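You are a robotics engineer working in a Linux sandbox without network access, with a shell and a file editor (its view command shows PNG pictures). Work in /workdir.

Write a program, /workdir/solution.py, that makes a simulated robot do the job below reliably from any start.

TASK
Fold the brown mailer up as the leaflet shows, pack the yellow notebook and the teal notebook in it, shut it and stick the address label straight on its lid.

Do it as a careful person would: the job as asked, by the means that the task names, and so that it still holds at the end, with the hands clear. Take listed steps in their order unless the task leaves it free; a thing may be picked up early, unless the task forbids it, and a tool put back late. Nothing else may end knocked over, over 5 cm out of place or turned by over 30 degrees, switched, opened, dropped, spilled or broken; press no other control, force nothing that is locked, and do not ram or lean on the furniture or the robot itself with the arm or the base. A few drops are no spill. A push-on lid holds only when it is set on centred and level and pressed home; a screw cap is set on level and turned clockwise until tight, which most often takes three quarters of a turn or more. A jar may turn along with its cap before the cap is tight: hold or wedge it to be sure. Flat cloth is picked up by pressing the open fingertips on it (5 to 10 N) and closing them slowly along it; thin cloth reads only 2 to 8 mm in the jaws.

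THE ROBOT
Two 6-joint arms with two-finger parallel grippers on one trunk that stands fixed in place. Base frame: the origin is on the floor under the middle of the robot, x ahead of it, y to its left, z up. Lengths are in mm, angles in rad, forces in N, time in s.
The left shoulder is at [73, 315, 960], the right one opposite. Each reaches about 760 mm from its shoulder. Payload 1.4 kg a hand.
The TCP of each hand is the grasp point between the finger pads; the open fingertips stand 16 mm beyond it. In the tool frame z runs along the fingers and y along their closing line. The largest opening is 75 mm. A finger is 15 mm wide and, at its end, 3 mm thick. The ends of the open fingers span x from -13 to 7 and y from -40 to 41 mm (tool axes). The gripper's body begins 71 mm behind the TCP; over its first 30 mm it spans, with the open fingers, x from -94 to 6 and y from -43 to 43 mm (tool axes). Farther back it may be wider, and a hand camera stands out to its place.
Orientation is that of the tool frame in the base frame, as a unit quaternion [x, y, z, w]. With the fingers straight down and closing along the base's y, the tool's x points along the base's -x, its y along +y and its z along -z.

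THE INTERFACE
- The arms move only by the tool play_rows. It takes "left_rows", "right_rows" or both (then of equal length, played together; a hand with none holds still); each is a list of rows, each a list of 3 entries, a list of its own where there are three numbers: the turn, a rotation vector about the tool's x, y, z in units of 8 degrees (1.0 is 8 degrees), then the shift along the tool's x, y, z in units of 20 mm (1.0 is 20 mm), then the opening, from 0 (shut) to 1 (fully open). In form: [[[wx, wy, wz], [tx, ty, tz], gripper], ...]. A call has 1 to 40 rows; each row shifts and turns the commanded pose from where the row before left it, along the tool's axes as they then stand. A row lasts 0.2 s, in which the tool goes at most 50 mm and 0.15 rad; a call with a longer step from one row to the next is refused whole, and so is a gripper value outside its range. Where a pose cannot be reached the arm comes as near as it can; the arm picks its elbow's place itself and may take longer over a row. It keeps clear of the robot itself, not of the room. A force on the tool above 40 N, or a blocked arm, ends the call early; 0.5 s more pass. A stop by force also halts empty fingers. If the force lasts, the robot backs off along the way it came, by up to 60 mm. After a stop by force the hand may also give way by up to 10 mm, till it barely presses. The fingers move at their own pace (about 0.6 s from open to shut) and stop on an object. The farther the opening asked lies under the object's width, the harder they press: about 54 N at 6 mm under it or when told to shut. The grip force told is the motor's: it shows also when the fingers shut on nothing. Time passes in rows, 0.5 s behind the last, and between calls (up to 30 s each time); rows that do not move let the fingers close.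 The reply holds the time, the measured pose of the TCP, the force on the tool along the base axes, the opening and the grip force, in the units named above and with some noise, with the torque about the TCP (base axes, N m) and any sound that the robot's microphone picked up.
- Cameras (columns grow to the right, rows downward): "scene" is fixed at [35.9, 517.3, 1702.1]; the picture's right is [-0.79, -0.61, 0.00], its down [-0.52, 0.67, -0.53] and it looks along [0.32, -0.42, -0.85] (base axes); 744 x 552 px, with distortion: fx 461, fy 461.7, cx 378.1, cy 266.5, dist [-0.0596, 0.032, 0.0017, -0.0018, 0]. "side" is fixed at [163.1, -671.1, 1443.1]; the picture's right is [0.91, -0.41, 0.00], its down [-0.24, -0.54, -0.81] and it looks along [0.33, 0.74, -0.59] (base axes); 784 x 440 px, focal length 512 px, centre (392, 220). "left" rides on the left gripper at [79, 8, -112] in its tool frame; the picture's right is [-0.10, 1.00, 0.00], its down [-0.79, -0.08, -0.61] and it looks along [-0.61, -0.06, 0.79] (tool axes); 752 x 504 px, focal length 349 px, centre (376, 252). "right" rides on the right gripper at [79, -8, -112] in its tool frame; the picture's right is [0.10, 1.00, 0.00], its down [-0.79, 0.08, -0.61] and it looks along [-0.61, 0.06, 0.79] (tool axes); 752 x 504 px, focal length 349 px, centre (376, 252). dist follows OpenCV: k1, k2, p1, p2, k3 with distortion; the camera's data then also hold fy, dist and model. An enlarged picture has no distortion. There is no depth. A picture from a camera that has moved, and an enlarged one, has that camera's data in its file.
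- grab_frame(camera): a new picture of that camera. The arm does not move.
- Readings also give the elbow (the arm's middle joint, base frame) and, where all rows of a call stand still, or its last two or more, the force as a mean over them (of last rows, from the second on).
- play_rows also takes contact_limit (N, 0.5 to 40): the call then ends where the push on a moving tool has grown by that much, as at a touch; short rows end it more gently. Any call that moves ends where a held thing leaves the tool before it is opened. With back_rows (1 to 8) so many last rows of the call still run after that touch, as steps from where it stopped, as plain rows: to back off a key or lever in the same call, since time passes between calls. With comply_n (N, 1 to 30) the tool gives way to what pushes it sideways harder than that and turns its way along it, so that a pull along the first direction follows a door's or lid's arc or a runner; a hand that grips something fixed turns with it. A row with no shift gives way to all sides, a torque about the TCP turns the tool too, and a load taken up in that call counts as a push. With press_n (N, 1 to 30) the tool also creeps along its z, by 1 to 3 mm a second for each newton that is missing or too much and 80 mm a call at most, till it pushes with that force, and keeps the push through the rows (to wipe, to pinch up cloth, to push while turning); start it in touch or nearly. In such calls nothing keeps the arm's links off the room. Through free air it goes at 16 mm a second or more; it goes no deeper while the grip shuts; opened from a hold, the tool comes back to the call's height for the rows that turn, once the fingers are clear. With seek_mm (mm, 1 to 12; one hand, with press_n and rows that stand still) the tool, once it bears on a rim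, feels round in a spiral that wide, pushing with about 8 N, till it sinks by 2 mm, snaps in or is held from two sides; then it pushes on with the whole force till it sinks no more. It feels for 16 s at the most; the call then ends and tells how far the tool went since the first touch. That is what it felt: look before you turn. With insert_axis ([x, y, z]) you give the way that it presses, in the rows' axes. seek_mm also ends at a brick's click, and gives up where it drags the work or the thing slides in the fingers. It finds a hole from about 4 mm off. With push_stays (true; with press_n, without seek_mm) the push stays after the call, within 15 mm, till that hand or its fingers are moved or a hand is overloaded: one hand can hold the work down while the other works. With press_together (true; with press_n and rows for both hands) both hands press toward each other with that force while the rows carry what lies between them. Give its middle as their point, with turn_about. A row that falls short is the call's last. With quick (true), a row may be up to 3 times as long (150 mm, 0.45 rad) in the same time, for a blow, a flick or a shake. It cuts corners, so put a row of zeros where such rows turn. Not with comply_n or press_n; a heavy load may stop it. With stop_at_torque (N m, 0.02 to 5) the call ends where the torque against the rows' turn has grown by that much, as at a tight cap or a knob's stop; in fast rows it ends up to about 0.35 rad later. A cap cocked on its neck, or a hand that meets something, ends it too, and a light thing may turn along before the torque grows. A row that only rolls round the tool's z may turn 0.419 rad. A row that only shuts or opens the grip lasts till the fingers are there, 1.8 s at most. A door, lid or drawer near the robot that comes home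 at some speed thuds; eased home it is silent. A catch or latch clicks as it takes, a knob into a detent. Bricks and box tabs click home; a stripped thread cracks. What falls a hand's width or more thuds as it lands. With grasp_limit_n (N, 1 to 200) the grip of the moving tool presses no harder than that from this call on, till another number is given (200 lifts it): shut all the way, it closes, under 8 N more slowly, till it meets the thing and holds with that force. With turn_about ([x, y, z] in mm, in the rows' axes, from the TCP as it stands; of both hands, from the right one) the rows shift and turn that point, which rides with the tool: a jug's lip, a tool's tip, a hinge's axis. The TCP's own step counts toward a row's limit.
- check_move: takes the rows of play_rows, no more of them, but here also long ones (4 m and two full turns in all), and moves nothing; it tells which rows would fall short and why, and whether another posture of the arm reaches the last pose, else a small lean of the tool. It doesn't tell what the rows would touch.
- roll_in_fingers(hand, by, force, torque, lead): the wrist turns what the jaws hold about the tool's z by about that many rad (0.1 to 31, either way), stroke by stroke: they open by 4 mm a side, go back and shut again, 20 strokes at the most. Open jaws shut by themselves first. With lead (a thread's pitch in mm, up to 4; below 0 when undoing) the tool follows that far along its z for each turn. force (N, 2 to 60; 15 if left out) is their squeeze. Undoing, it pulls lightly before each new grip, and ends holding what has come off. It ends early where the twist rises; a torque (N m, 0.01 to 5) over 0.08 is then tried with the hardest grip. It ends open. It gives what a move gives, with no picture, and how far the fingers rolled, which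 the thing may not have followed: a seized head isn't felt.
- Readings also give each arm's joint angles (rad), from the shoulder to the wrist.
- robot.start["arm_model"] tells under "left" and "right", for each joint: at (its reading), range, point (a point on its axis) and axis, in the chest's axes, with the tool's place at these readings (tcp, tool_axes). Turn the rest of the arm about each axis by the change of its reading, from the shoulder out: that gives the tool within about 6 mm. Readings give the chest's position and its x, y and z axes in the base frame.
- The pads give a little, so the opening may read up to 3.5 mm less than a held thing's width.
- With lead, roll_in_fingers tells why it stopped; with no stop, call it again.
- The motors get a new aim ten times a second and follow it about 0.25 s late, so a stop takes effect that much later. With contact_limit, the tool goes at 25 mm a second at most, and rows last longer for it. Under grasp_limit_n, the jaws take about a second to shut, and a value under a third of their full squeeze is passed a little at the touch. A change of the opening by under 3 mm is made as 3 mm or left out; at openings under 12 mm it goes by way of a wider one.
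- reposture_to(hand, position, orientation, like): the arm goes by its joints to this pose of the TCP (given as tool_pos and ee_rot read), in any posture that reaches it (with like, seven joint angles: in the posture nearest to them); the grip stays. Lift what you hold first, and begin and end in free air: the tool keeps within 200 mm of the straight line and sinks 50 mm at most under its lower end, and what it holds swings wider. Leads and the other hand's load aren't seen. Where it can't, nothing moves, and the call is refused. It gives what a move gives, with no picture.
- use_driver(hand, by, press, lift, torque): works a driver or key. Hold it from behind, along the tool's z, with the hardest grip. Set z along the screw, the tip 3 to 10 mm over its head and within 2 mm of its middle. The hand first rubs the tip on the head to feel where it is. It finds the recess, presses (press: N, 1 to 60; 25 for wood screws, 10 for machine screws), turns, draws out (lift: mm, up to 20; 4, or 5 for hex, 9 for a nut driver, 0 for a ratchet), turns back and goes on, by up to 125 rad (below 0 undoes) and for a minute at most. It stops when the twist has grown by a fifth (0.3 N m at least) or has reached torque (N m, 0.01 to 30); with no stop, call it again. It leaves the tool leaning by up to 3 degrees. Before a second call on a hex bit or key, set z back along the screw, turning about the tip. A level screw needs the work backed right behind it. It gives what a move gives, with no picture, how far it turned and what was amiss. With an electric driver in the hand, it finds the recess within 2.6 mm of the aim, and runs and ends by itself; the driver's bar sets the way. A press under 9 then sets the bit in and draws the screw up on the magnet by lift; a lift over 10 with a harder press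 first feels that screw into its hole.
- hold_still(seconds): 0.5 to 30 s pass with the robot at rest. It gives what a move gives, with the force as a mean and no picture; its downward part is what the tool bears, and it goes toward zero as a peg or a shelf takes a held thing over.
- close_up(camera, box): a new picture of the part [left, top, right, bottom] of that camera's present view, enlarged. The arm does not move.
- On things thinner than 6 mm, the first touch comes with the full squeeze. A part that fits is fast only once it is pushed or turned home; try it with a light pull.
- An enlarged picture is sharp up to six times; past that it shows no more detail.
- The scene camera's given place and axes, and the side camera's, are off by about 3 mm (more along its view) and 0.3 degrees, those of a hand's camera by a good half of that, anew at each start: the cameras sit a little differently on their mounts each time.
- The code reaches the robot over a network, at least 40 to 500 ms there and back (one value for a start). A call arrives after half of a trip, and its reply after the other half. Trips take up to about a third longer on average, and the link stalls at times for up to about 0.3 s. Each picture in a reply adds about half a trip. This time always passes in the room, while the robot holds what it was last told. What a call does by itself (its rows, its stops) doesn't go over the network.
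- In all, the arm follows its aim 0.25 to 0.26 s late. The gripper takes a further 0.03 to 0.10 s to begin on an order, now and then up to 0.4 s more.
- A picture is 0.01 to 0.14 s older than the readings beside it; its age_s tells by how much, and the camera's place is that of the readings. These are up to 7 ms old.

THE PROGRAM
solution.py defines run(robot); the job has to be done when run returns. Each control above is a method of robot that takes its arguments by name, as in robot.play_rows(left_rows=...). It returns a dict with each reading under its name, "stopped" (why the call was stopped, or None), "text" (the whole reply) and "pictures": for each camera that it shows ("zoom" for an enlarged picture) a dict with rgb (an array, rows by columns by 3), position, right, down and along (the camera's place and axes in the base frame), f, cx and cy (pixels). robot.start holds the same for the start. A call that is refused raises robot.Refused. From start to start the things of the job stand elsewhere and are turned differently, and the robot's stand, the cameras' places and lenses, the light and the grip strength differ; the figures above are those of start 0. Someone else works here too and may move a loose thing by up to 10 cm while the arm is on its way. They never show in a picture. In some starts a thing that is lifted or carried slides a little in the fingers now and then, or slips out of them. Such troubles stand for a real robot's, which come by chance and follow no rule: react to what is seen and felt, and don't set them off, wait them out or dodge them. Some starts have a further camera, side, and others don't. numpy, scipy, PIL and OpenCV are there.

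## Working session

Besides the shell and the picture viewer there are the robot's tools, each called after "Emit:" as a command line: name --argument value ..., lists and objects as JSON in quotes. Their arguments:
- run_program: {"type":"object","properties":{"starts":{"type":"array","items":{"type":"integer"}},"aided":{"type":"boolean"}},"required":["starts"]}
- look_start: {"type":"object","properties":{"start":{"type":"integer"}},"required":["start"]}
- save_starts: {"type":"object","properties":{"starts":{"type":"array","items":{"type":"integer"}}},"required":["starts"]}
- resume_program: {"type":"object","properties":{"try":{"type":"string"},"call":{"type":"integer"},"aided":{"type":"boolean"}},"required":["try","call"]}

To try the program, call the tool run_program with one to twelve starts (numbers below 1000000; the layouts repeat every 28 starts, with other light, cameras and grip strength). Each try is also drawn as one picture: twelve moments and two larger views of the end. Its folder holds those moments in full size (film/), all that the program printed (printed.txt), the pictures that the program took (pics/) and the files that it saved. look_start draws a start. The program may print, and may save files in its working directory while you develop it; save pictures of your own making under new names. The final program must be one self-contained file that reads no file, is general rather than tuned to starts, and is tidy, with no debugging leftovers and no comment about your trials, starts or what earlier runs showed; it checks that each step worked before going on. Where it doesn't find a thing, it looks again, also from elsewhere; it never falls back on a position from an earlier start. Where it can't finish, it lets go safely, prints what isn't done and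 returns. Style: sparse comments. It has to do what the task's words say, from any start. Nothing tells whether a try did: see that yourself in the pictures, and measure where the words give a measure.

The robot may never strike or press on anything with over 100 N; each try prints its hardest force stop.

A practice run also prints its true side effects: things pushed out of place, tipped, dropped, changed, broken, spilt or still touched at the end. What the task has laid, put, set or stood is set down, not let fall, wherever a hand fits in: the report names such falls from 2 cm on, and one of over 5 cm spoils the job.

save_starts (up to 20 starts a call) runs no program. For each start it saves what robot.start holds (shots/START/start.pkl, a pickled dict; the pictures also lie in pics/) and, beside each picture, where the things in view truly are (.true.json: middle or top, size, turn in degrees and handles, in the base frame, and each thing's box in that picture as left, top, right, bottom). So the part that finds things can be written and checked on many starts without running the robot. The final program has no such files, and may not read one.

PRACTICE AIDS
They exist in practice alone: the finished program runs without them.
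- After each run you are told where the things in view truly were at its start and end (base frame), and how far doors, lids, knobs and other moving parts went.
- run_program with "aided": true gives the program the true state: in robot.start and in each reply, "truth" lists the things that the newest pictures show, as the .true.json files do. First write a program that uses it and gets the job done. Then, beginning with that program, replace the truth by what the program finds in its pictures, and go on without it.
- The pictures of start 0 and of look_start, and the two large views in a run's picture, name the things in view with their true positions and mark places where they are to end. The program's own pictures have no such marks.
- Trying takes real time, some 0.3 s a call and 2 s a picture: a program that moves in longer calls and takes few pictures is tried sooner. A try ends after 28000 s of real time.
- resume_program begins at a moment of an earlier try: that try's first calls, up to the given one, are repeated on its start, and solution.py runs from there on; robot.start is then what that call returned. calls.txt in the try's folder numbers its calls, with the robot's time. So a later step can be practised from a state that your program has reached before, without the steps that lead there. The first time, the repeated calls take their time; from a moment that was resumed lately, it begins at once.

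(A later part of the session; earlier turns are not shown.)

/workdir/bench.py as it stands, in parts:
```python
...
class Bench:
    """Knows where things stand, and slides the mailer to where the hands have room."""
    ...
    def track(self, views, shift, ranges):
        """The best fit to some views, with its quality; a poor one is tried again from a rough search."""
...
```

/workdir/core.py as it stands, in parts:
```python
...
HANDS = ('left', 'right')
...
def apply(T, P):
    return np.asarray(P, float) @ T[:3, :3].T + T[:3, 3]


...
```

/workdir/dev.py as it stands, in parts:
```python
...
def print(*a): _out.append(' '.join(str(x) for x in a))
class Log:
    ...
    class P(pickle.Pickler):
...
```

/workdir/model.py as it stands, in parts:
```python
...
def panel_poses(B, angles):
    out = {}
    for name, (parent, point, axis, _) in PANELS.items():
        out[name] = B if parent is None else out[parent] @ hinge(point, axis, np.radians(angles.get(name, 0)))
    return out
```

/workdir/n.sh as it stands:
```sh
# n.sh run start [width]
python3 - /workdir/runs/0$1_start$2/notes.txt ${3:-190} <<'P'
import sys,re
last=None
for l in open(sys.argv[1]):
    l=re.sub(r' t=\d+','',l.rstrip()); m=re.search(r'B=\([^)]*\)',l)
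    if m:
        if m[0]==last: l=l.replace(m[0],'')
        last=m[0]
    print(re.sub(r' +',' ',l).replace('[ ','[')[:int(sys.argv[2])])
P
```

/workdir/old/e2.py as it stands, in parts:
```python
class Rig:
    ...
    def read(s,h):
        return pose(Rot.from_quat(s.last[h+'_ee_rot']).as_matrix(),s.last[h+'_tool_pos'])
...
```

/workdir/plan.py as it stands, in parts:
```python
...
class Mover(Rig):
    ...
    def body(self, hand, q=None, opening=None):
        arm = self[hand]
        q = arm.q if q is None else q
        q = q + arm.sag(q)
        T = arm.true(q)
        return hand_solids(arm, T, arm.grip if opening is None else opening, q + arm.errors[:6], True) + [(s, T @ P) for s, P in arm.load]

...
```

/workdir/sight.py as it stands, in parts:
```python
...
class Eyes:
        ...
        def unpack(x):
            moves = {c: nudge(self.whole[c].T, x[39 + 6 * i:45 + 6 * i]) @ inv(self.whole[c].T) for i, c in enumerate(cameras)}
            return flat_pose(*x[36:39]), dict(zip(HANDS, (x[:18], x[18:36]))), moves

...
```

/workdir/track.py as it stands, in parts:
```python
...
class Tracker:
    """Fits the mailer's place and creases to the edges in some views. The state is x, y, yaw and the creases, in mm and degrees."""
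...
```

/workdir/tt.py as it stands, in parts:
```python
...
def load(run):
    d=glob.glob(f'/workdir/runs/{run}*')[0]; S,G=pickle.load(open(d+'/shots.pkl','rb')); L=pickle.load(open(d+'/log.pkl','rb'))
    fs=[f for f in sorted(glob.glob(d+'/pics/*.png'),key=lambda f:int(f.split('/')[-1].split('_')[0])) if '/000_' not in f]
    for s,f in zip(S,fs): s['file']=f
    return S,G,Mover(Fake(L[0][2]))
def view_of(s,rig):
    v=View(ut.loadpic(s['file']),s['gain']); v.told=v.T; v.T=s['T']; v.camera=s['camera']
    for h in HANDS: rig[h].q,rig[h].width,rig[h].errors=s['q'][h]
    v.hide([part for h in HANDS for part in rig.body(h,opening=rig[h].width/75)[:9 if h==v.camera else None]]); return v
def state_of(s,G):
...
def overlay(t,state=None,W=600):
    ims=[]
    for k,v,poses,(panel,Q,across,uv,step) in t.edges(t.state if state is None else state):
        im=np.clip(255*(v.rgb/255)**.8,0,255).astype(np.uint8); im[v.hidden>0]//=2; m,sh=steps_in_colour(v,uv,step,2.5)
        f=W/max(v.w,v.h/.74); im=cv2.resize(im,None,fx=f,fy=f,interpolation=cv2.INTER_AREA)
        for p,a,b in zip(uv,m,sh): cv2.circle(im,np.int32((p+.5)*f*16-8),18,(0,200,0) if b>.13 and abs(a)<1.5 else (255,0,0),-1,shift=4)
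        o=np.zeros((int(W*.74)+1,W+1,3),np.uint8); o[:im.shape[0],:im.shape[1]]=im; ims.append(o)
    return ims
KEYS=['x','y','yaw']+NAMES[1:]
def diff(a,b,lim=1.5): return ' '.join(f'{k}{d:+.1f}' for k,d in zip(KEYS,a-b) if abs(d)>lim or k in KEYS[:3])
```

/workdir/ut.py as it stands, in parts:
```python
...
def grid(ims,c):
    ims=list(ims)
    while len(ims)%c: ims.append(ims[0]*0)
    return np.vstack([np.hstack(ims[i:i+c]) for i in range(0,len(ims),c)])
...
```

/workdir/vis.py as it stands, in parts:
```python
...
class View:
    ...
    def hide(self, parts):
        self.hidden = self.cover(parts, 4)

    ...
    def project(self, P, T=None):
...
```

```bash
cd /workdir; bash n.sh 63 1 175 | awk '/fold the tuck flap 0/{f=1} f' | cut -c1-175; python - <<'E'
import pickle,numpy as np
np.set_printoptions(precision=1,suppress=True,linewidth=200)
L=pickle.load(open('/workdir/runs/063_start1/log.pkl','rb'))
for i in (90,91,92):
    n,k,r=L[i]; print(i,n,len(k.get('right_rows',[])),r['right_tool_pos'],r['right_wrist_force'],r['text'][:300] if i==91 else '')
print(np.array([np.r_[np.array(a)*8,np.array(b)*20,g] for a,b,g in L[91][1]['right_rows']]))
E
```

```text
== fold the tuck flap 0 #523 real=2180 cpu=167
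settle [403.9 -5.9 -90.8] 3 -> None -7 1
glance 132/151 y+1.2
arc #526 tuck=114 lid=10 |r e=[1.5 -16.2 -12.6] F=[1.8 0.5 -4.2] w=38
 [527] stopped in r .. stopped in row 6 (right hand): the held thing left the tool; the commanded pose is now the measured one
arc #528 tuck=142 lid=7 |r e=[2.2 -11.6 -3.3] F=[-1. 2. -5.8] w=22
wiped #529 tuck=160 lid=3 |r e=[-0.8 -0.9 5.4] F=[-1.1 1. -3.2] w=22
nipped #531 B=(416.2,-6.5,-90.1) tuck=172 lid=11 |r e=[-1.7 -6.6 4.2] F=[-1.6 2.5 -3.5] w=7
resync right [-2.3 -1. 0.6]
look q=0.70 n=688 lesi err: y-1.3 front-1.9 #538 B=(413.3,-8.1,-91.3) tuck=104 lid=2
== shut the lid 0 #539 real=2240 cpu=168
settle [414.1 -9.4 -91.2] 7 -> None -3 1
glance 96/129 x+1.1 front-3.7 back-2.3 lid+4.9
lid 17 #544 B=(412.6,-8.4,-91.6) tuck=119 lid=10 back=92 |r e=[5.7 4.8 -7.1] F=[-0.1 -0.6 -2.6] w=29
lid 32 #545 B=(411.7,-8.5,-91.8) tuck=121 lid=20 |r e=[4.9 13. 1.4] F=[-0.9 -1. -3.9] w=28
lid 47 #546 B=(408.6,-8.1,-92.2) tuck=124 lid=35 |r e=[3. 9.5 3. ] F=[-1.5 -0.3 -5.7] w=28
lid 62 #547 tuck=119 lid=58 |r e=[3.2 1. -0.3] F=[-0.7 0.5 -4.5] w=28
lid 77 #548 tuck=104 lid=76 |r e=[2.7 0.8 -2.1] F=[-0.6 0.3 -3.8] w=33
lid 92 #549 tuck=103 lid=90 front=89 |r e=[2.5 2.5 2.9] F=[-1.5 1.3 -7.3] w=37
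pressed #551 |r e=[3.1 0.5 1. ] F=[-0.6 0.8 -15. ] w=37
look q=0.71 n=349 lesi err: front+2.8 back-2.6 lid+2.0 #556 B=(408.5,-7.8,-92.1) lid=56
== shut the lid 1 #556 real=2310 cpu=170
settle [409. -7.1 -92.1] 5 -> None -5 1
lid 63 #560 B=(409.2,-8.6,-91.9) lid=69 |r e=[6.4 -3. -7.9] F=[0.1 0.4 -1.6] w=28
lid 69 #561 lid=74 |r e=[6. -1.8 -7.3] F=[-0.3 0.3 -2. ] w=28
lid 75 #562 lid=76 |r e=[6.6 0.1 -7.4] F=[0. -0.3 -0.1] w=31
lid 81 #563 lid=80 |r e=[6.6 3.2 -5.4] F=[-0.3 -0.3 -1.4] w=34
lid 86 #564 lid=86 |r e=[5.7 3.5 -5.2] F=[-0.7 -0.6 -2.3] w=37
lid 92 #565 lid=91 |r e=[5.9 4. -2.9] F=[-1.2 -0.4 -3.5] w=37
pressed #567 tuck=104 |r e=[6.4 1.8 -4.2] F=[-0.6 -0.7 -11.1] w=37
look q=0.75 n=380 lesi unsure err: x-2.1 y-1.2 back-2.1 #572 B=(409.3,-8.6,-92.0) lid=90
look q=0.71 n=625 lesiri err: #574 B=(409.2,-8.7,-92.1)
== stick the label on 0 #575 real=2368 cpu=173
settle [409.5 -9.2 -91.9] 6 -> None -4 1
found label #580 [429.3 -349.3 761.5] -123.7 [0.83, 0.85] err [2.4 0.3 0. ] 0.3
fit right [18.4 -10.4 33.3] 14.2
found label near #582 [427.7 -348.8 763.1] -124.1 [0.45] err [0.8 0.8 1.6] -0.1
gripped L[340.3 29.1 78.5] yaw-32 tilt0 #585 B=(409.2,-8.6,-91.9) |r e=[-0.8 2.7 0.2] F=[-0.6 -0.7 -0.5] w=0
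peeled L[327.8 11.6 135.5] yaw-32 tilt24 #586 |r e=[-0.2 5.3 0.6] F=[-2. -4. -0.6] w=0
above L[3.5 15.8 98.5] yaw-0 tilt39 #587 |r e=[0.3 6.1 0.1] F=[0.1 -2.8 0.5] w=0
found label held #589 [422.1 -12.1 865.6] -89.8 [0.84] err [-2.8 0.5 5.6] 2.2
fit left [-63. 18.2 -14.5 32.2 349.4] 20.0
glance 42/42 y+1.0
down 55 L[-0.7 21.1 82.5] yaw-2 tilt39 #594 B=(408.8,-8.6,-91.9) tuck=104 lid=91 |r e=[-1.9 5.1 1. ] F=[-0.4 -2.2 0.9] w=0
down 35 L[1.3 21.1 68.5] yaw-2 tilt26 #595 |r e=[-0.1 8. 0.2] F=[-0.3 -3. 0.8] w=0
down 20 L[0.5 15.1 61.5] yaw-2 tilt15 #596 |r e=[-0.6 6.1 0.9] F=[-0.3 -2. 0.6] w=0
down 5 L[1.5 14.4 54.5] yaw-2 tilt3 #597 B=(408.6,-8.6,-91.9) |r e=[0.1 7.9 4.8] F=[-0.6 -2.5 0.6] w=0
fit left [-2.8 25.7 -14.4 30.4 314.7] 20.0
let go L[1.4 12.4 48.5] yaw-2 tilt3 #603 B=(408.6,-7.6,-92.5) |r e=[-0.1 7.9 -0.4] F=[0.1 -3.5 0.5] w=15 |l e=[-2.7 -1.8 -3.5] F=[0.2 0.1 -5.9] w=0
fit left [15.] 20.0
dabbed L[2.2 12.4 51.5] yaw-2 tilt2 #608 B=(399.6,-6.9,-92.2) lid=87 |l e=[-2. 1.7 -2.5] F=[0.2 -0.5 1.5] w=34
look q=0.65 n=415 lesi err: x+2.9 front+3.1 back-2.7 lid+4.4 #612 B=(399.6,-7.1,-92.2) lid=57
found label stuck #614 [417.4 -11.9 811. ] -92.1 [0.62, 4.75, 13.34, 0.0] err [-3.5 -2.3 -25. ] 1.9
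Not done well: the label is off the middle of the lid, or askew.
look q=0.79 n=284 lesc err: x-1.6 y-1.9 back-4.2 lid+5.4 #618 B=(399.7,-6.9,-92.3)
== shut the lid 0 #619 real=2550 cpu=182
settle [398.1 -8.8 -92. ] 3 -> None -7 1
glance 56/58 x-1.0 y+1.1 lid-2.6
lid 67 #624 B=(401.2,-7.5,-91.9) lid=71 |r e=[5.4 -1.4 -8.7] F=[0.2 0.1 -1. ] w=28
lid 72 #625 lid=74 |r e=[5.1 0.4 -5.4] F=[0.1 -0.2 -0.9] w=28
lid 77 #626 lid=75 |r e=[5.5 2.5 -4.7] F=[-0.2 -0.4 -1. ] w=32
lid 82 #627 lid=80 |r e=[5.3 3.3 -3.7] F=[-0.3 -0.3 -1.7] w=36
lid 87 #628 lid=87 |r e=[4.9 3.1 -6.2] F=[-0.4 -0.5 -1.7] w=36
lid 92 #629 lid=91 |r e=[5.3 3.5 -5.6] F=[-0.7 -0.4 -2.5] w=36
pressed #631 tuck=104 |r e=[5.5 1.5 -7. ] F=[-0.2 -0.9 -10. ] w=36
look q=0.72 n=413 risi unsure err: #636 lid=90
look q=0.70 n=676 risile err: #638 B=(401.1,-7.6,-91.9)
== END 0 #641 real=2612 cpu=184
L[1.5 12.7 48.5] yaw-1 tilt1[-0.6 7.1 5.5] tilt180[-5.6 7.9 12.5] tilt180 #641 B=(401.3,-7.6,-92.0)
90 play_rows 14 [454.6, -84.6, 810.1] [-3.5, -2.0, 0.1] 
91 play_rows 6 [454.2, -84.9, 780.8] [0.6, 0.6, 0.7] t: 221.6
left_tool_pos: [296.6, 375.8, 1013.6]
left_ee_rot: [-0.015, 0.988, 0.006, 0.154]
left_wrist_force: [-0.9, -0.5, 0.2]
left_torque: [0.04, 0.01, 0.04]
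left_gripper_width: 0.0
left_grasp_force: 38.4
left_joint angles: [-0.316, -0.195, 0.0, 1.857, 1.18, 1.491, -0.274]
left_elbow: [29.9, 290.0, 
92 play_rows 0 [454.2, -84.9, 780.7] [-0.1, 0.2, -0.3] 
[[ 0.2  0.1 -0.   1.6 -1.2 10.6  1. ]
 [-0.   0.  -0.   0.5  0.   8.7  1. ]
 [-0.   0.  -0.   0.5  0.   8.7  1. ]
 [ 1.4  0.3 -0.1  2.5 -5.5 12.   1. ]
 [ 1.4  0.3 -0.1  2.6 -5.5 12.   1. ]
 [ 1.4  0.3 -0.1  2.8 -5.4 11.9  1. ]]
```

```bash
cd /workdir; cat > q.py <<'E'
import pickle,sys
L=pickle.load(open(f'/workdir/runs/{sys.argv[1]}/log.pkl','rb'))
for i in eval(sys.argv[2]):
    n,k,r=L[i]; t={x['name'][13:]:x.get('now') for x in r.get('truth',[])}
    print(i,n[:5],r.get('t'),*[f"{a.split()[0][0]+a.split()[-1][:4]}={t.get(a)}" for a in ('lid','back wall','front wall','tuck flap','left lid wing','right lid wing','left outer wall','left wall top','left inner wall','right outer wall','right wall top','right inner wall')])
E
python q.py 063_start1 "[548,549,550,551,552,553,554,565,566,567,568,569,574,590,597,603,607,608,609,631,632,641]"; grep -n "lid" runs/062_start19/notes.txt | tail -22 | cut -c1-150
```

```text
548 play_ 1453.5 llid=75.8 bwall=91.6 fwall=90.5 tflap=104.0 lwing=90.2 rwing=92.1 lwall=None ltop=80.6 lwall=None rwall=89.5 rtop=80.3 rwall=98.7
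549 play_ 1455.7 llid=89.8 bwall=91.5 fwall=89.4 tflap=103.0 lwing=90.2 rwing=92.1 lwall=None ltop=None lwall=None rwall=89.5 rtop=80.3 rwall=98.7
550 play_ 1458.0 llid=89.8 bwall=91.6 fwall=89.4 tflap=103.0 lwing=90.2 rwing=92.1 lwall=None ltop=None lwall=None rwall=89.5 rtop=80.3 rwall=98.7
551 hold_ 1466.8 llid=89.8 bwall=91.6 fwall=89.4 tflap=103.0 lwing=90.2 rwing=92.1 lwall=None ltop=None lwall=None rwall=89.5 rtop=80.3 rwall=98.7
552 play_ 1471.0 llid=55.7 bwall=91.4 fwall=89.4 tflap=103.0 lwing=90.2 rwing=92.1 lwall=None ltop=80.6 lwall=None rwall=89.5 rtop=80.3 rwall=98.7
553 play_ 1475.6 llid=None bwall=None fwall=None tflap=None lwing=90.2 rwing=92.1 lwall=None ltop=80.6 lwall=None rwall=89.5 rtop=80.3 rwall=98.7
554 play_ 1480.0 llid=55.7 bwall=91.4 fwall=89.4 tflap=103.0 lwing=90.2 rwing=92.1 lwall=89.5 ltop=80.6 lwall=98.5 rwall=None rtop=None rwall=None
565 play_ 1501.2 llid=91.3 bwall=91.5 fwall=89.4 tflap=103.0 lwing=90.2 rwing=92.1 lwall=None ltop=None lwall=None rwall=89.5 rtop=80.3 rwall=98.7
566 play_ 1503.6 llid=91.2 bwall=91.6 fwall=89.4 tflap=103.4 lwing=90.1 rwing=92.1 lwall=None ltop=None lwall=None rwall=89.5 rtop=80.3 rwall=98.7
567 hold_ 1512.4 llid=91.3 bwall=91.6 fwall=89.4 tflap=104.5 lwing=90.1 rwing=92.1 lwall=None ltop=None lwall=None rwall=89.5 rtop=80.3 rwall=98.7
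568 play_ 1516.5 llid=89.7 bwall=None fwall=89.4 tflap=103.7 lwing=90.1 rwing=92.1 lwall=None ltop=80.6 lwall=None rwall=89.5 rtop=80.3 rwall=98.7
569 play_ 1520.5 llid=None bwall=None fwall=None tflap=None lwing=None rwing=92.1 lwall=89.5 ltop=80.6 lwall=None rwall=89.5 rtop=80.3 rwall=98.7
574 grab_ None llid=89.7 bwall=None fwall=89.4 tflap=103.7 lwing=90.1 rwing=None lwall=89.5 ltop=80.6 lwall=98.5 rwall=None rtop=80.3 rwall=None
590 play_ 1576.3 llid=89.7 bwall=91.6 fwall=89.4 tflap=103.7 lwing=90.1 rwing=None lwall=89.5 ltop=80.6 lwall=98.5 rwall=None rtop=80.3 rwall=None
597 play_ 1586.8 llid=91.2 bwall=91.6 fwall=89.4 tflap=103.6 lwing=90.1 rwing=92.1 lwall=89.5 ltop=80.6 lwall=98.5 rwall=None rtop=None rwall=None
603 play_ 1599.5 llid=91.1 bwall=91.6 fwall=89.4 tflap=103.0 lwing=90.1 rwing=92.1 lwall=89.5 ltop=80.6 lwall=98.5 rwall=None rtop=None rwall=None
607 play_ 1622.1 llid=88.8 bwall=91.6 fwall=89.3 tflap=103.0 lwing=90.1 rwing=92.1 lwall=89.5 ltop=80.6 lwall=98.5 rwall=None rtop=80.3 rwall=98.7
608 play_ 1629.3 llid=86.6 bwall=91.6 fwall=89.3 tflap=103.0 lwing=90.1 rwing=92.1 lwall=None ltop=80.6 lwall=98.5 rwall=None rtop=80.3 rwall=98.7
609 play_ 1631.1 llid=57.0 bwall=91.5 fwall=89.4 tflap=103.0 lwing=90.1 rwing=92.1 lwall=None ltop=80.6 lwall=98.5 rwall=None rtop=80.3 rwall=98.7
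631 hold_ 1683.0 llid=91.3 bwall=91.6 fwall=89.4 tflap=104.5 lwing=90.1 rwing=92.1 lwall=None ltop=None lwall=None rwall=89.5 rtop=80.4 rwall=98.7
632 play_ 1687.2 llid=89.6 bwall=None fwall=89.4 tflap=103.7 lwing=90.1 rwing=92.1 lwall=None ltop=80.6 lwall=None rwall=89.5 rtop=80.4 rwall=98.7
641 play_ 1709.7 llid=None bwall=None fwall=None tflap=None lwing=None rwing=92.1 lwall=89.5 ltop=80.6 lwall=None rwall=89.5 rtop=80.4 rwall=98.7
4:twisted #364 t=881 B=(399.6,0.3,-89.4) lid=-3 back=87 tuck=87 |r e=[1.1 2.3 1.9] F=[-0.3  0.5 -0.6] w=2
6:done 44s #373 t=897 B=(399.5,0.2,-89.2) lid=4 back=90 tuck=47
8:arc #375 t=905 B=(399.5,0.2,-89.2) lid=12 tuck=112 |r e=[-1.5 -9.8 -8.5] F=[ 0.9  0.5 -4.8] w=38
9:arc #376 t=907 B=(399.5,0.2,-89.2) lid=8 tuck=144 |r e=[-2.1 -7.6 -2.9] F=[-0.2  1.3 -4.8] w=22
10:wiped #377 t=909 B=(402.6,1.9,-89.5) lid=4 tuck=155 |r e=[-7.1  4.1 13.8] F=[-0.5  0.8 -4.4] w=22
11:nipped #379 t=920 B=(410.5,1.2,-88.7) lid=12 tuck=172 |r e=[-5.1 -4.2  7.4] F=[-0.5  1.5 -3.3] w=6
12:done 45s #384 t=927 B=(409.6,0.7,-88.9) lid=5 tuck=104
16:lid 19 #388 t=933 B=(409.4,-0.3,-89.1) lid=12 back=92 tuck=119 |r e=[ 3.9  7.6 -6.6] F=[-0.  -1.2 -2.2] w=28
17:lid 34 #389 t=935 B=(409.4,-0.3,-89.1) lid=24 tuck=121 |r e=[ 2.5 13.9  0.5] F=[-0.6 -1.7 -3.2] w=28
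18:lid 48 #390 t=937 B=(409.4,-0.3,-89.1) lid=41 tuck=119 |r e=[1.  9.9 1.6] F=[-0.4 -1.4 -3. ] w=28
19:lid 63 #391 t=940 B=(409.4,-0.3,-89.1) lid=63 tuck=114 |r e=[ 0.8  2.8 -4.4] F=[ 0.3 -0.5 -1.6] w=28
20:lid 77 #392 t=942 B=(409.4,-0.3,-89.1) lid=78 tuck=103 |r e=[ 0.2  5.2 -2.5] F=[ 0.2 -0.9 -1.4] w=32
21:lid 92 #393 t=944 B=(409.4,-0.3,-89.1) lid=91 front=89 |r e=[0.2 6.7 0.7] F=[-0.5 -0.8 -3.6] w=38
24:off #399 t=962 B=(409.5,-0.3,-89.1) lid=90 |r e=[-1.9  2.5 -1.9] F=[ 0.3 -0.5  1. ] w=38
40:down 35 L[418.   5. 834.] yaw-88.0 tilt26 #429 t=1021 B=(409.5,-0.4,-89.0) lid=72 |r e=[-3.1  2.9  2. ] F=[ 0.5  0.2 -0.9] w=0
41:down 20 L[416.   5. 827.] yaw-88.0 tilt10 #431 t=1023 B=(409.5,-0.4,-89.0) lid=79 |r e=[-3.2  4.4  4.5] F=[ 0.3  0.1 -1. ] w=0
42:down 5 L[414.   5. 820.] yaw-88.0 tilt1 #433 t=1025 B=(409.2,-0.4,-89.1) lid=87 |r e=[-2.5  5.1  7.4] F=[ 0.5 -0.6 -1.4] w=0
46:back -20 L[411.   3. 811.] yaw-88.0 tilt0 #442 t=1039 B=(407.6,-1.9,-88.8) lid=88 |r e=[-2.5  4.4  3.5] F=[ 0.3 -0.1 -1.1] w=15
47:back -35 L[411.   3. 810.] yaw-88.0 tilt1 #443 t=1041 B=(407.6,-1.9,-88.8) lid=90 |r e=[-2.1  5.   0. ] F=[-0.4  0.  -0.7] w=15
48:wipe 0 L[410.   3. 809.] yaw-88.0 tilt3 #447 t=1056 B=(407.6,-1.9,-88.8) lid=91 |l e=[-3.1 12.5 -2.8] F=[-0.  -1.8 -4.1] w=0
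```

```bash
cd /workdir
python - <<'E'
import re
s=open('tt.py').read()
s=s.replace("S,G=pickle.load(open(d+'/shots.pkl','rb'));","S,G,K=pickle.loads(zlib.decompress(open(d+'/shots.pkl','rb').read())); LOOKS[:]=K;").replace("runs/{run}*')[0]","runs/{run}')[0]")
s=s.replace("v.hide([part for h in HANDS for part in rig.body(h,opening=rig[h].width/75)[:9 if h==v.camera else None]]); return v","v.hidden=np.unpackbits(s['hidden'])[:v.h*v.w].reshape(v.h,v.w).astype(np.float32); return v")
s+='''
def relook(S,rig,k):
    job=Bench.__new__(Bench); job.B,job.angles,job.locked=k['B'],dict(k['angles']),k['locked']
    views=[view_of(S[i],rig) for i in k['shots']]
    return job.track(views,k['sigma'][0],{n:(a,b) for n,(a,_,b) in k['loose'].items()})
'''
open('tt.py','w').write(s)
E
cat > q.py <<'E'
from tt import *
S,G,rig=load('063_start1'); ims=[]
for k in LOOKS:
    if k['n'] in (213,319,503):
        q,t=relook(S,rig,k); print(k['n'],round(q,2),diff(t.state,k['true']),k['loose'])
        ims+=overlay(t,k['true'],W=640)
cv2.imwrite('v/a.jpg',ut.grid(ims,2)[...,::-1])
E
python q.py
```

```text
213 0.71 x-0.3 y+0.1 yaw+0.3 front-2.0 fearR-86.0 bearR-23.2 {'bearR': (-30, 85, 115), 'back': (np.float64(64.64708908738079), np.float64(73.64708908738079), np.float64(81.64708908738079)), 'fearR': (-30, 85, 115), 'front': (np.float64(69.64229932318433), np.float64(78.64229932318433), np.float64(86.64229932318433))}
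319 0.74 x-0.4 y+0.5 yaw-0.2 front-13.4 wingR-3.6 fearL-92.7 {'bearL': (-30, 85, 115), 'back': (np.float64(74.82020404640917), np.float64(83.82020404640917), np.float64(91.82020404640917)), 'fearL': (-30, 85, 115), 'front': (np.float64(77.76098965339744), np.float64(86.76098965339744), np.float64(94.76098965339744))}
503 0.68 x+0.4 y+1.7 yaw+0.2 front-2.9 tuck-5.9 wingR-31.8 wingL-1.7 {'wingR': (30, 90, 125), 'lid': (np.float64(-9.758631541016983), np.float64(0.24136845898301684), np.float64(12.241368458983017))}
```

View /workdir/v/a.jpg

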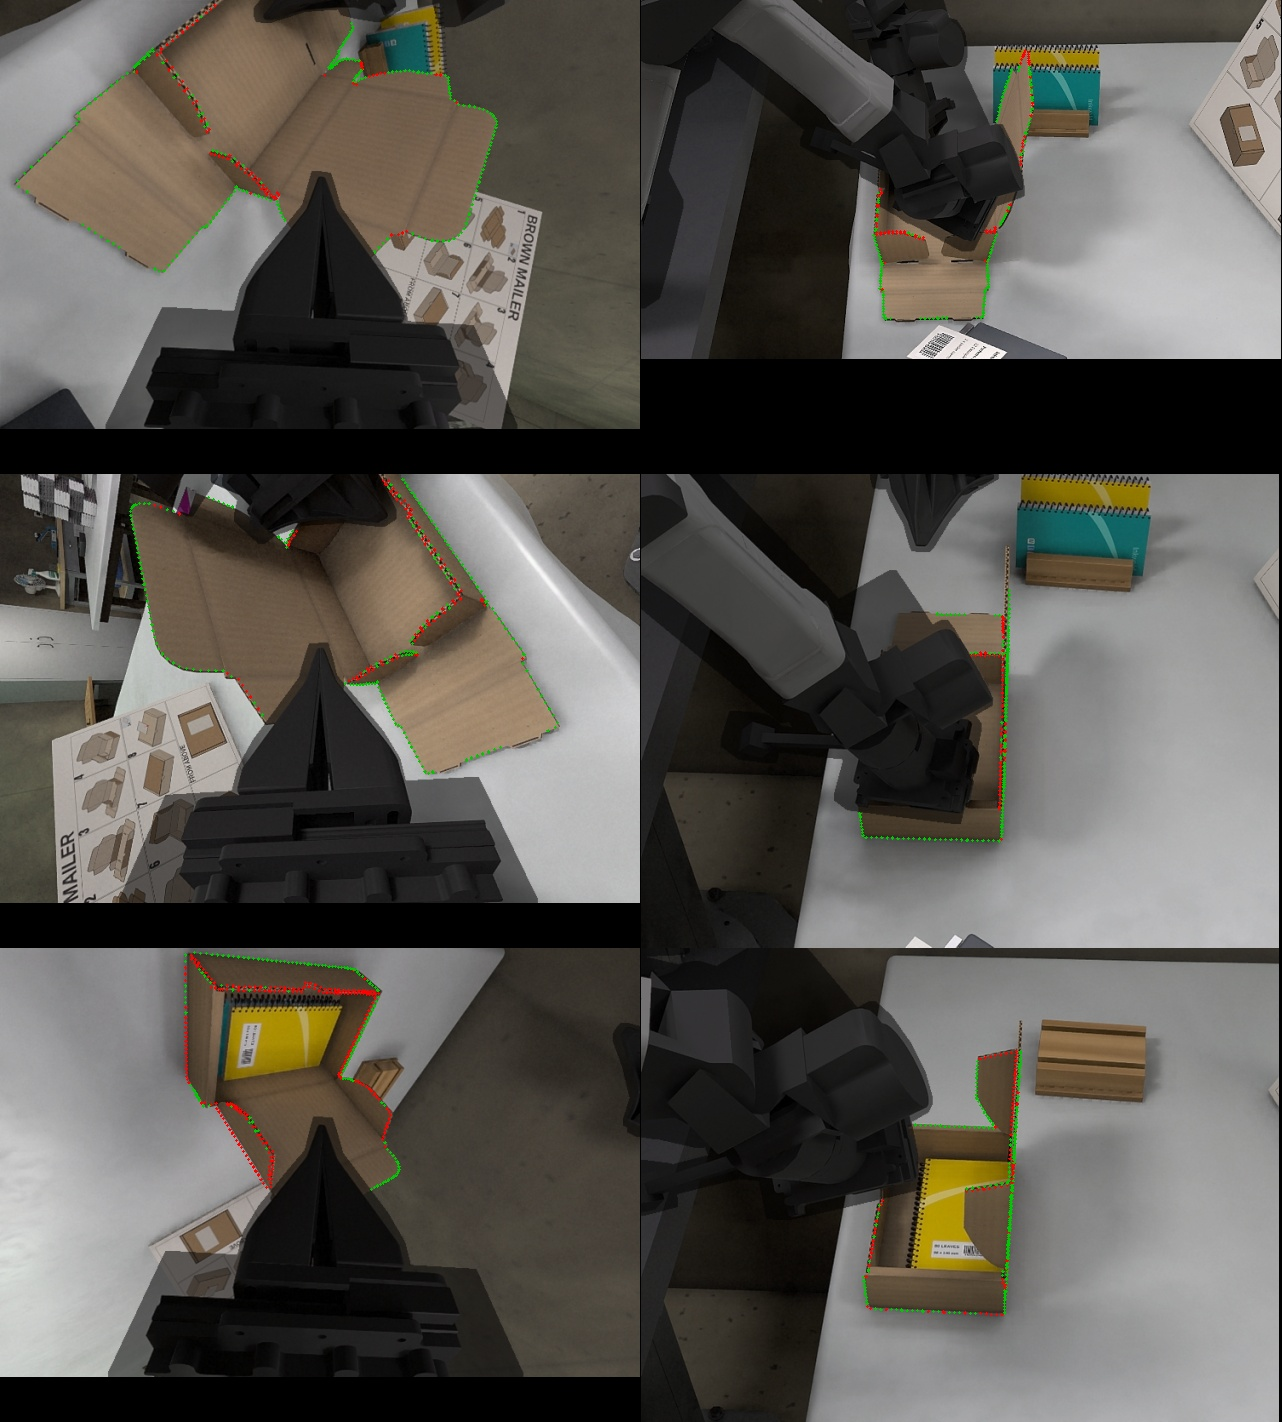

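```bash
cd /workdir; cat > q.py <<'E'
from tt import *
S,G,rig=load('063_start1'); ims=[]
for k in LOOKS:
    if k['n'] in (213,319,503,433):
        v=view_of(S[k['shots'][0]],rig); B,A=Tracker.unpack(k['true']); P=panel_poses(B,A)
        c={213:apply(B,[98,0,25]),319:apply(B,[-98,0,25]),503:apply(P['wingR'],[100,170,0]),433:apply(B,[0,-62,40])}[k['n']]
        u=v.project(c); im=cv2.getRectSubPix(v.rgb,(200,150),tuple(map(float,u)))
        ims.append(cv2.resize(np.clip(im*1.5,0,255).astype(np.uint8),None,fx=3,fy=3,interpolation=cv2.INTER_CUBIC))
cv2.imwrite('v/a.jpg',ut.grid(ims,2)[...,::-1])
E
python q.py
```

```text
(no output)
```

View /workdir/v/a.jpg

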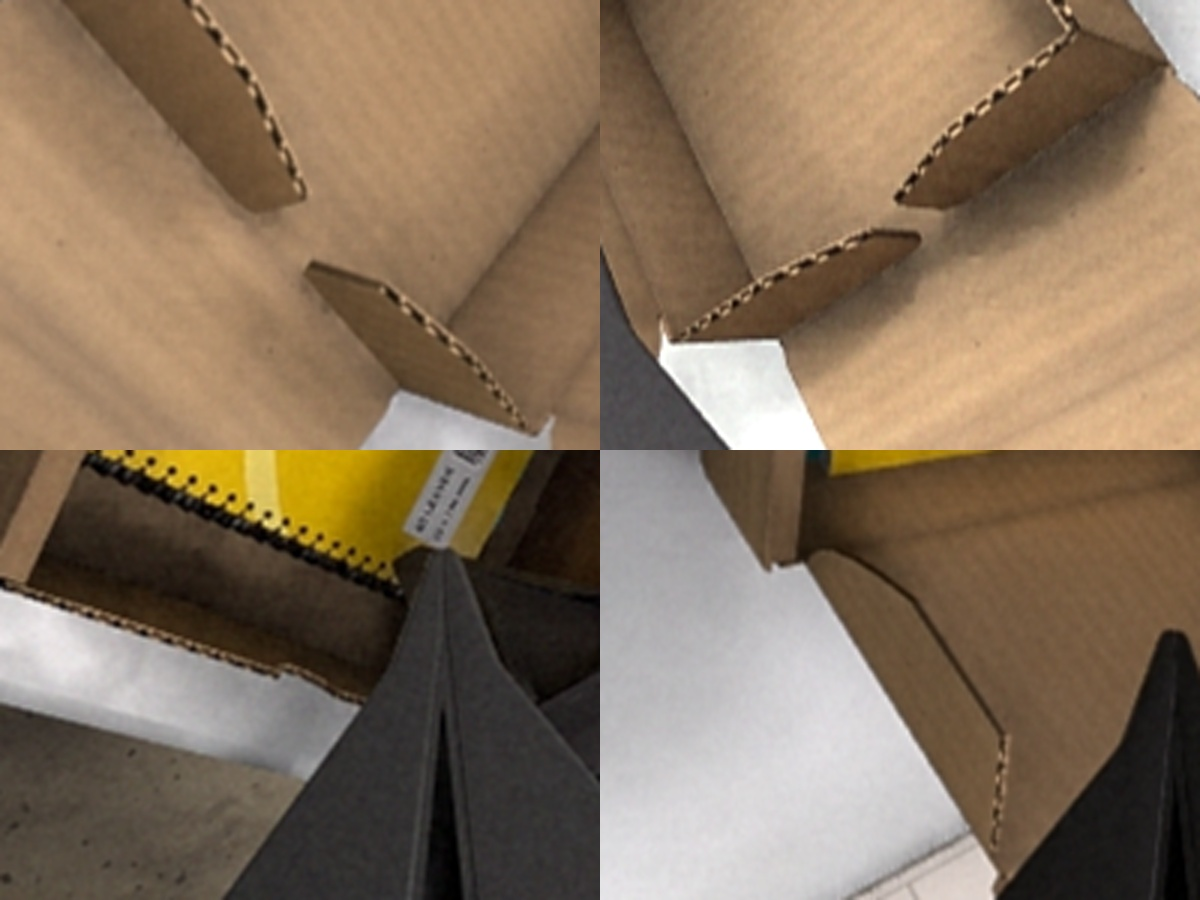

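```bash
cd /workdir; mkdir -p old/ctx12; cp *.py old/ctx12/; cat > tk.py <<'E'
from tt import *
import sys
tot=[];t0=time.time()
for run in sys.argv[1].split(','):
    S,G,rig=load(run); K=[k for k in LOOKS if 'true' in k]
    for k in eval('K['+(sys.argv[2] if len(sys.argv)>2 else ':')+']'):
        q,t=relook(S,rig,k); d=np.where(k['sigma']>.5,t.state-k['true'],0); tot.append(np.r_[q,d])
        if np.abs(d[3:]).max()>3.5 or np.abs(d[:3]).max()>2 or q<.65: print(run[4:],k['n'],round(q,2),diff(d,0*d,2.9))
tot=np.array(tot); print('q',tot[:,0].mean().round(3),tot[:,0].min().round(2),'rms',' '.join(f'{n}{v:.1f}' for n,v in zip(KEYS,np.sqrt((np.clip(tot[:,1:],-12,12)**2).mean(0)))),'s/look',round((time.time()-t0)/len(tot),2))
E
python tk.py 063_start1 5:; python - <<'E'
import cv2,glob
print({cv2.imread(f).shape for f in glob.glob('/workdir/runs/063_start1/pics/*zoom*.png')[:12]})
E
```

```text
start1 213 0.71 x-0.3 y+0.1 yaw+0.3 fearR-86.0 bearR-23.2
start1 222 0.69 x-2.0 y+1.9 yaw+0.2 tuck-5.1 wingR-4.4
start1 231 0.66 x-0.5 y+2.0 yaw+0.3 wingL-4.4
start1 237 0.7 x+0.1 y+1.0 yaw+0.2 wingR-5.2 wingL-3.3
start1 243 0.73 x+0.4 y-0.0 yaw+0.1 wingR-3.8
start1 319 0.74 x-0.4 y+0.5 yaw-0.2 front-13.4 wingR-3.6 fearL-92.7
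start1 332 0.73 x-0.9 y+0.8 yaw+0.2 front-3.2 tuck-5.5 wingR-3.4
start1 358 0.7 x+1.2 y+1.1 yaw+0.1 tuck-5.1 wingR-7.2
start1 394 0.71 x+0.4 y+0.5 yaw+0.3 wingR-4.9
start1 418 0.75 x+0.2 y+2.1 yaw-0.3 front-4.2 tuck-3.7 wingR-4.4
start1 433 0.73 x+0.3 y+0.4 yaw-0.2 front-3.4 tuck-4.8
start1 456 0.71 x+2.2 y+3.1 yaw+0.3
start1 474 0.71 x+0.5 y-0.9 yaw+0.3 tuck-7.9
start1 489 0.78 x-0.9 y+0.8 yaw+0.5 front-5.8
start1 503 0.68 x+0.4 y+1.7 yaw+0.2 tuck-5.9 wingR-31.8
start1 572 0.75 x-2.1 y-1.2 yaw+0.1
start1 612 0.65 x+2.9 y+0.4 yaw+0.1 front+3.1 lid+4.4
start1 618 0.79 x-1.6 y-1.9 yaw+0.3 back-4.2 lid+5.4
q 0.739 0.65 rms x1.0 y1.2 yaw0.2 front3.1 back1.3 lid1.6 tuck2.8 fearR2.2 bearR2.1 outerR0.3 topR0.0 innerR0.0 wingR3.2 fearL2.1 bearL0.5 outerL0.7 topL0.6 innerL0.5 wingL1.4 s/look 0.44
{(552, 744, 3), (440, 784, 3)}
```

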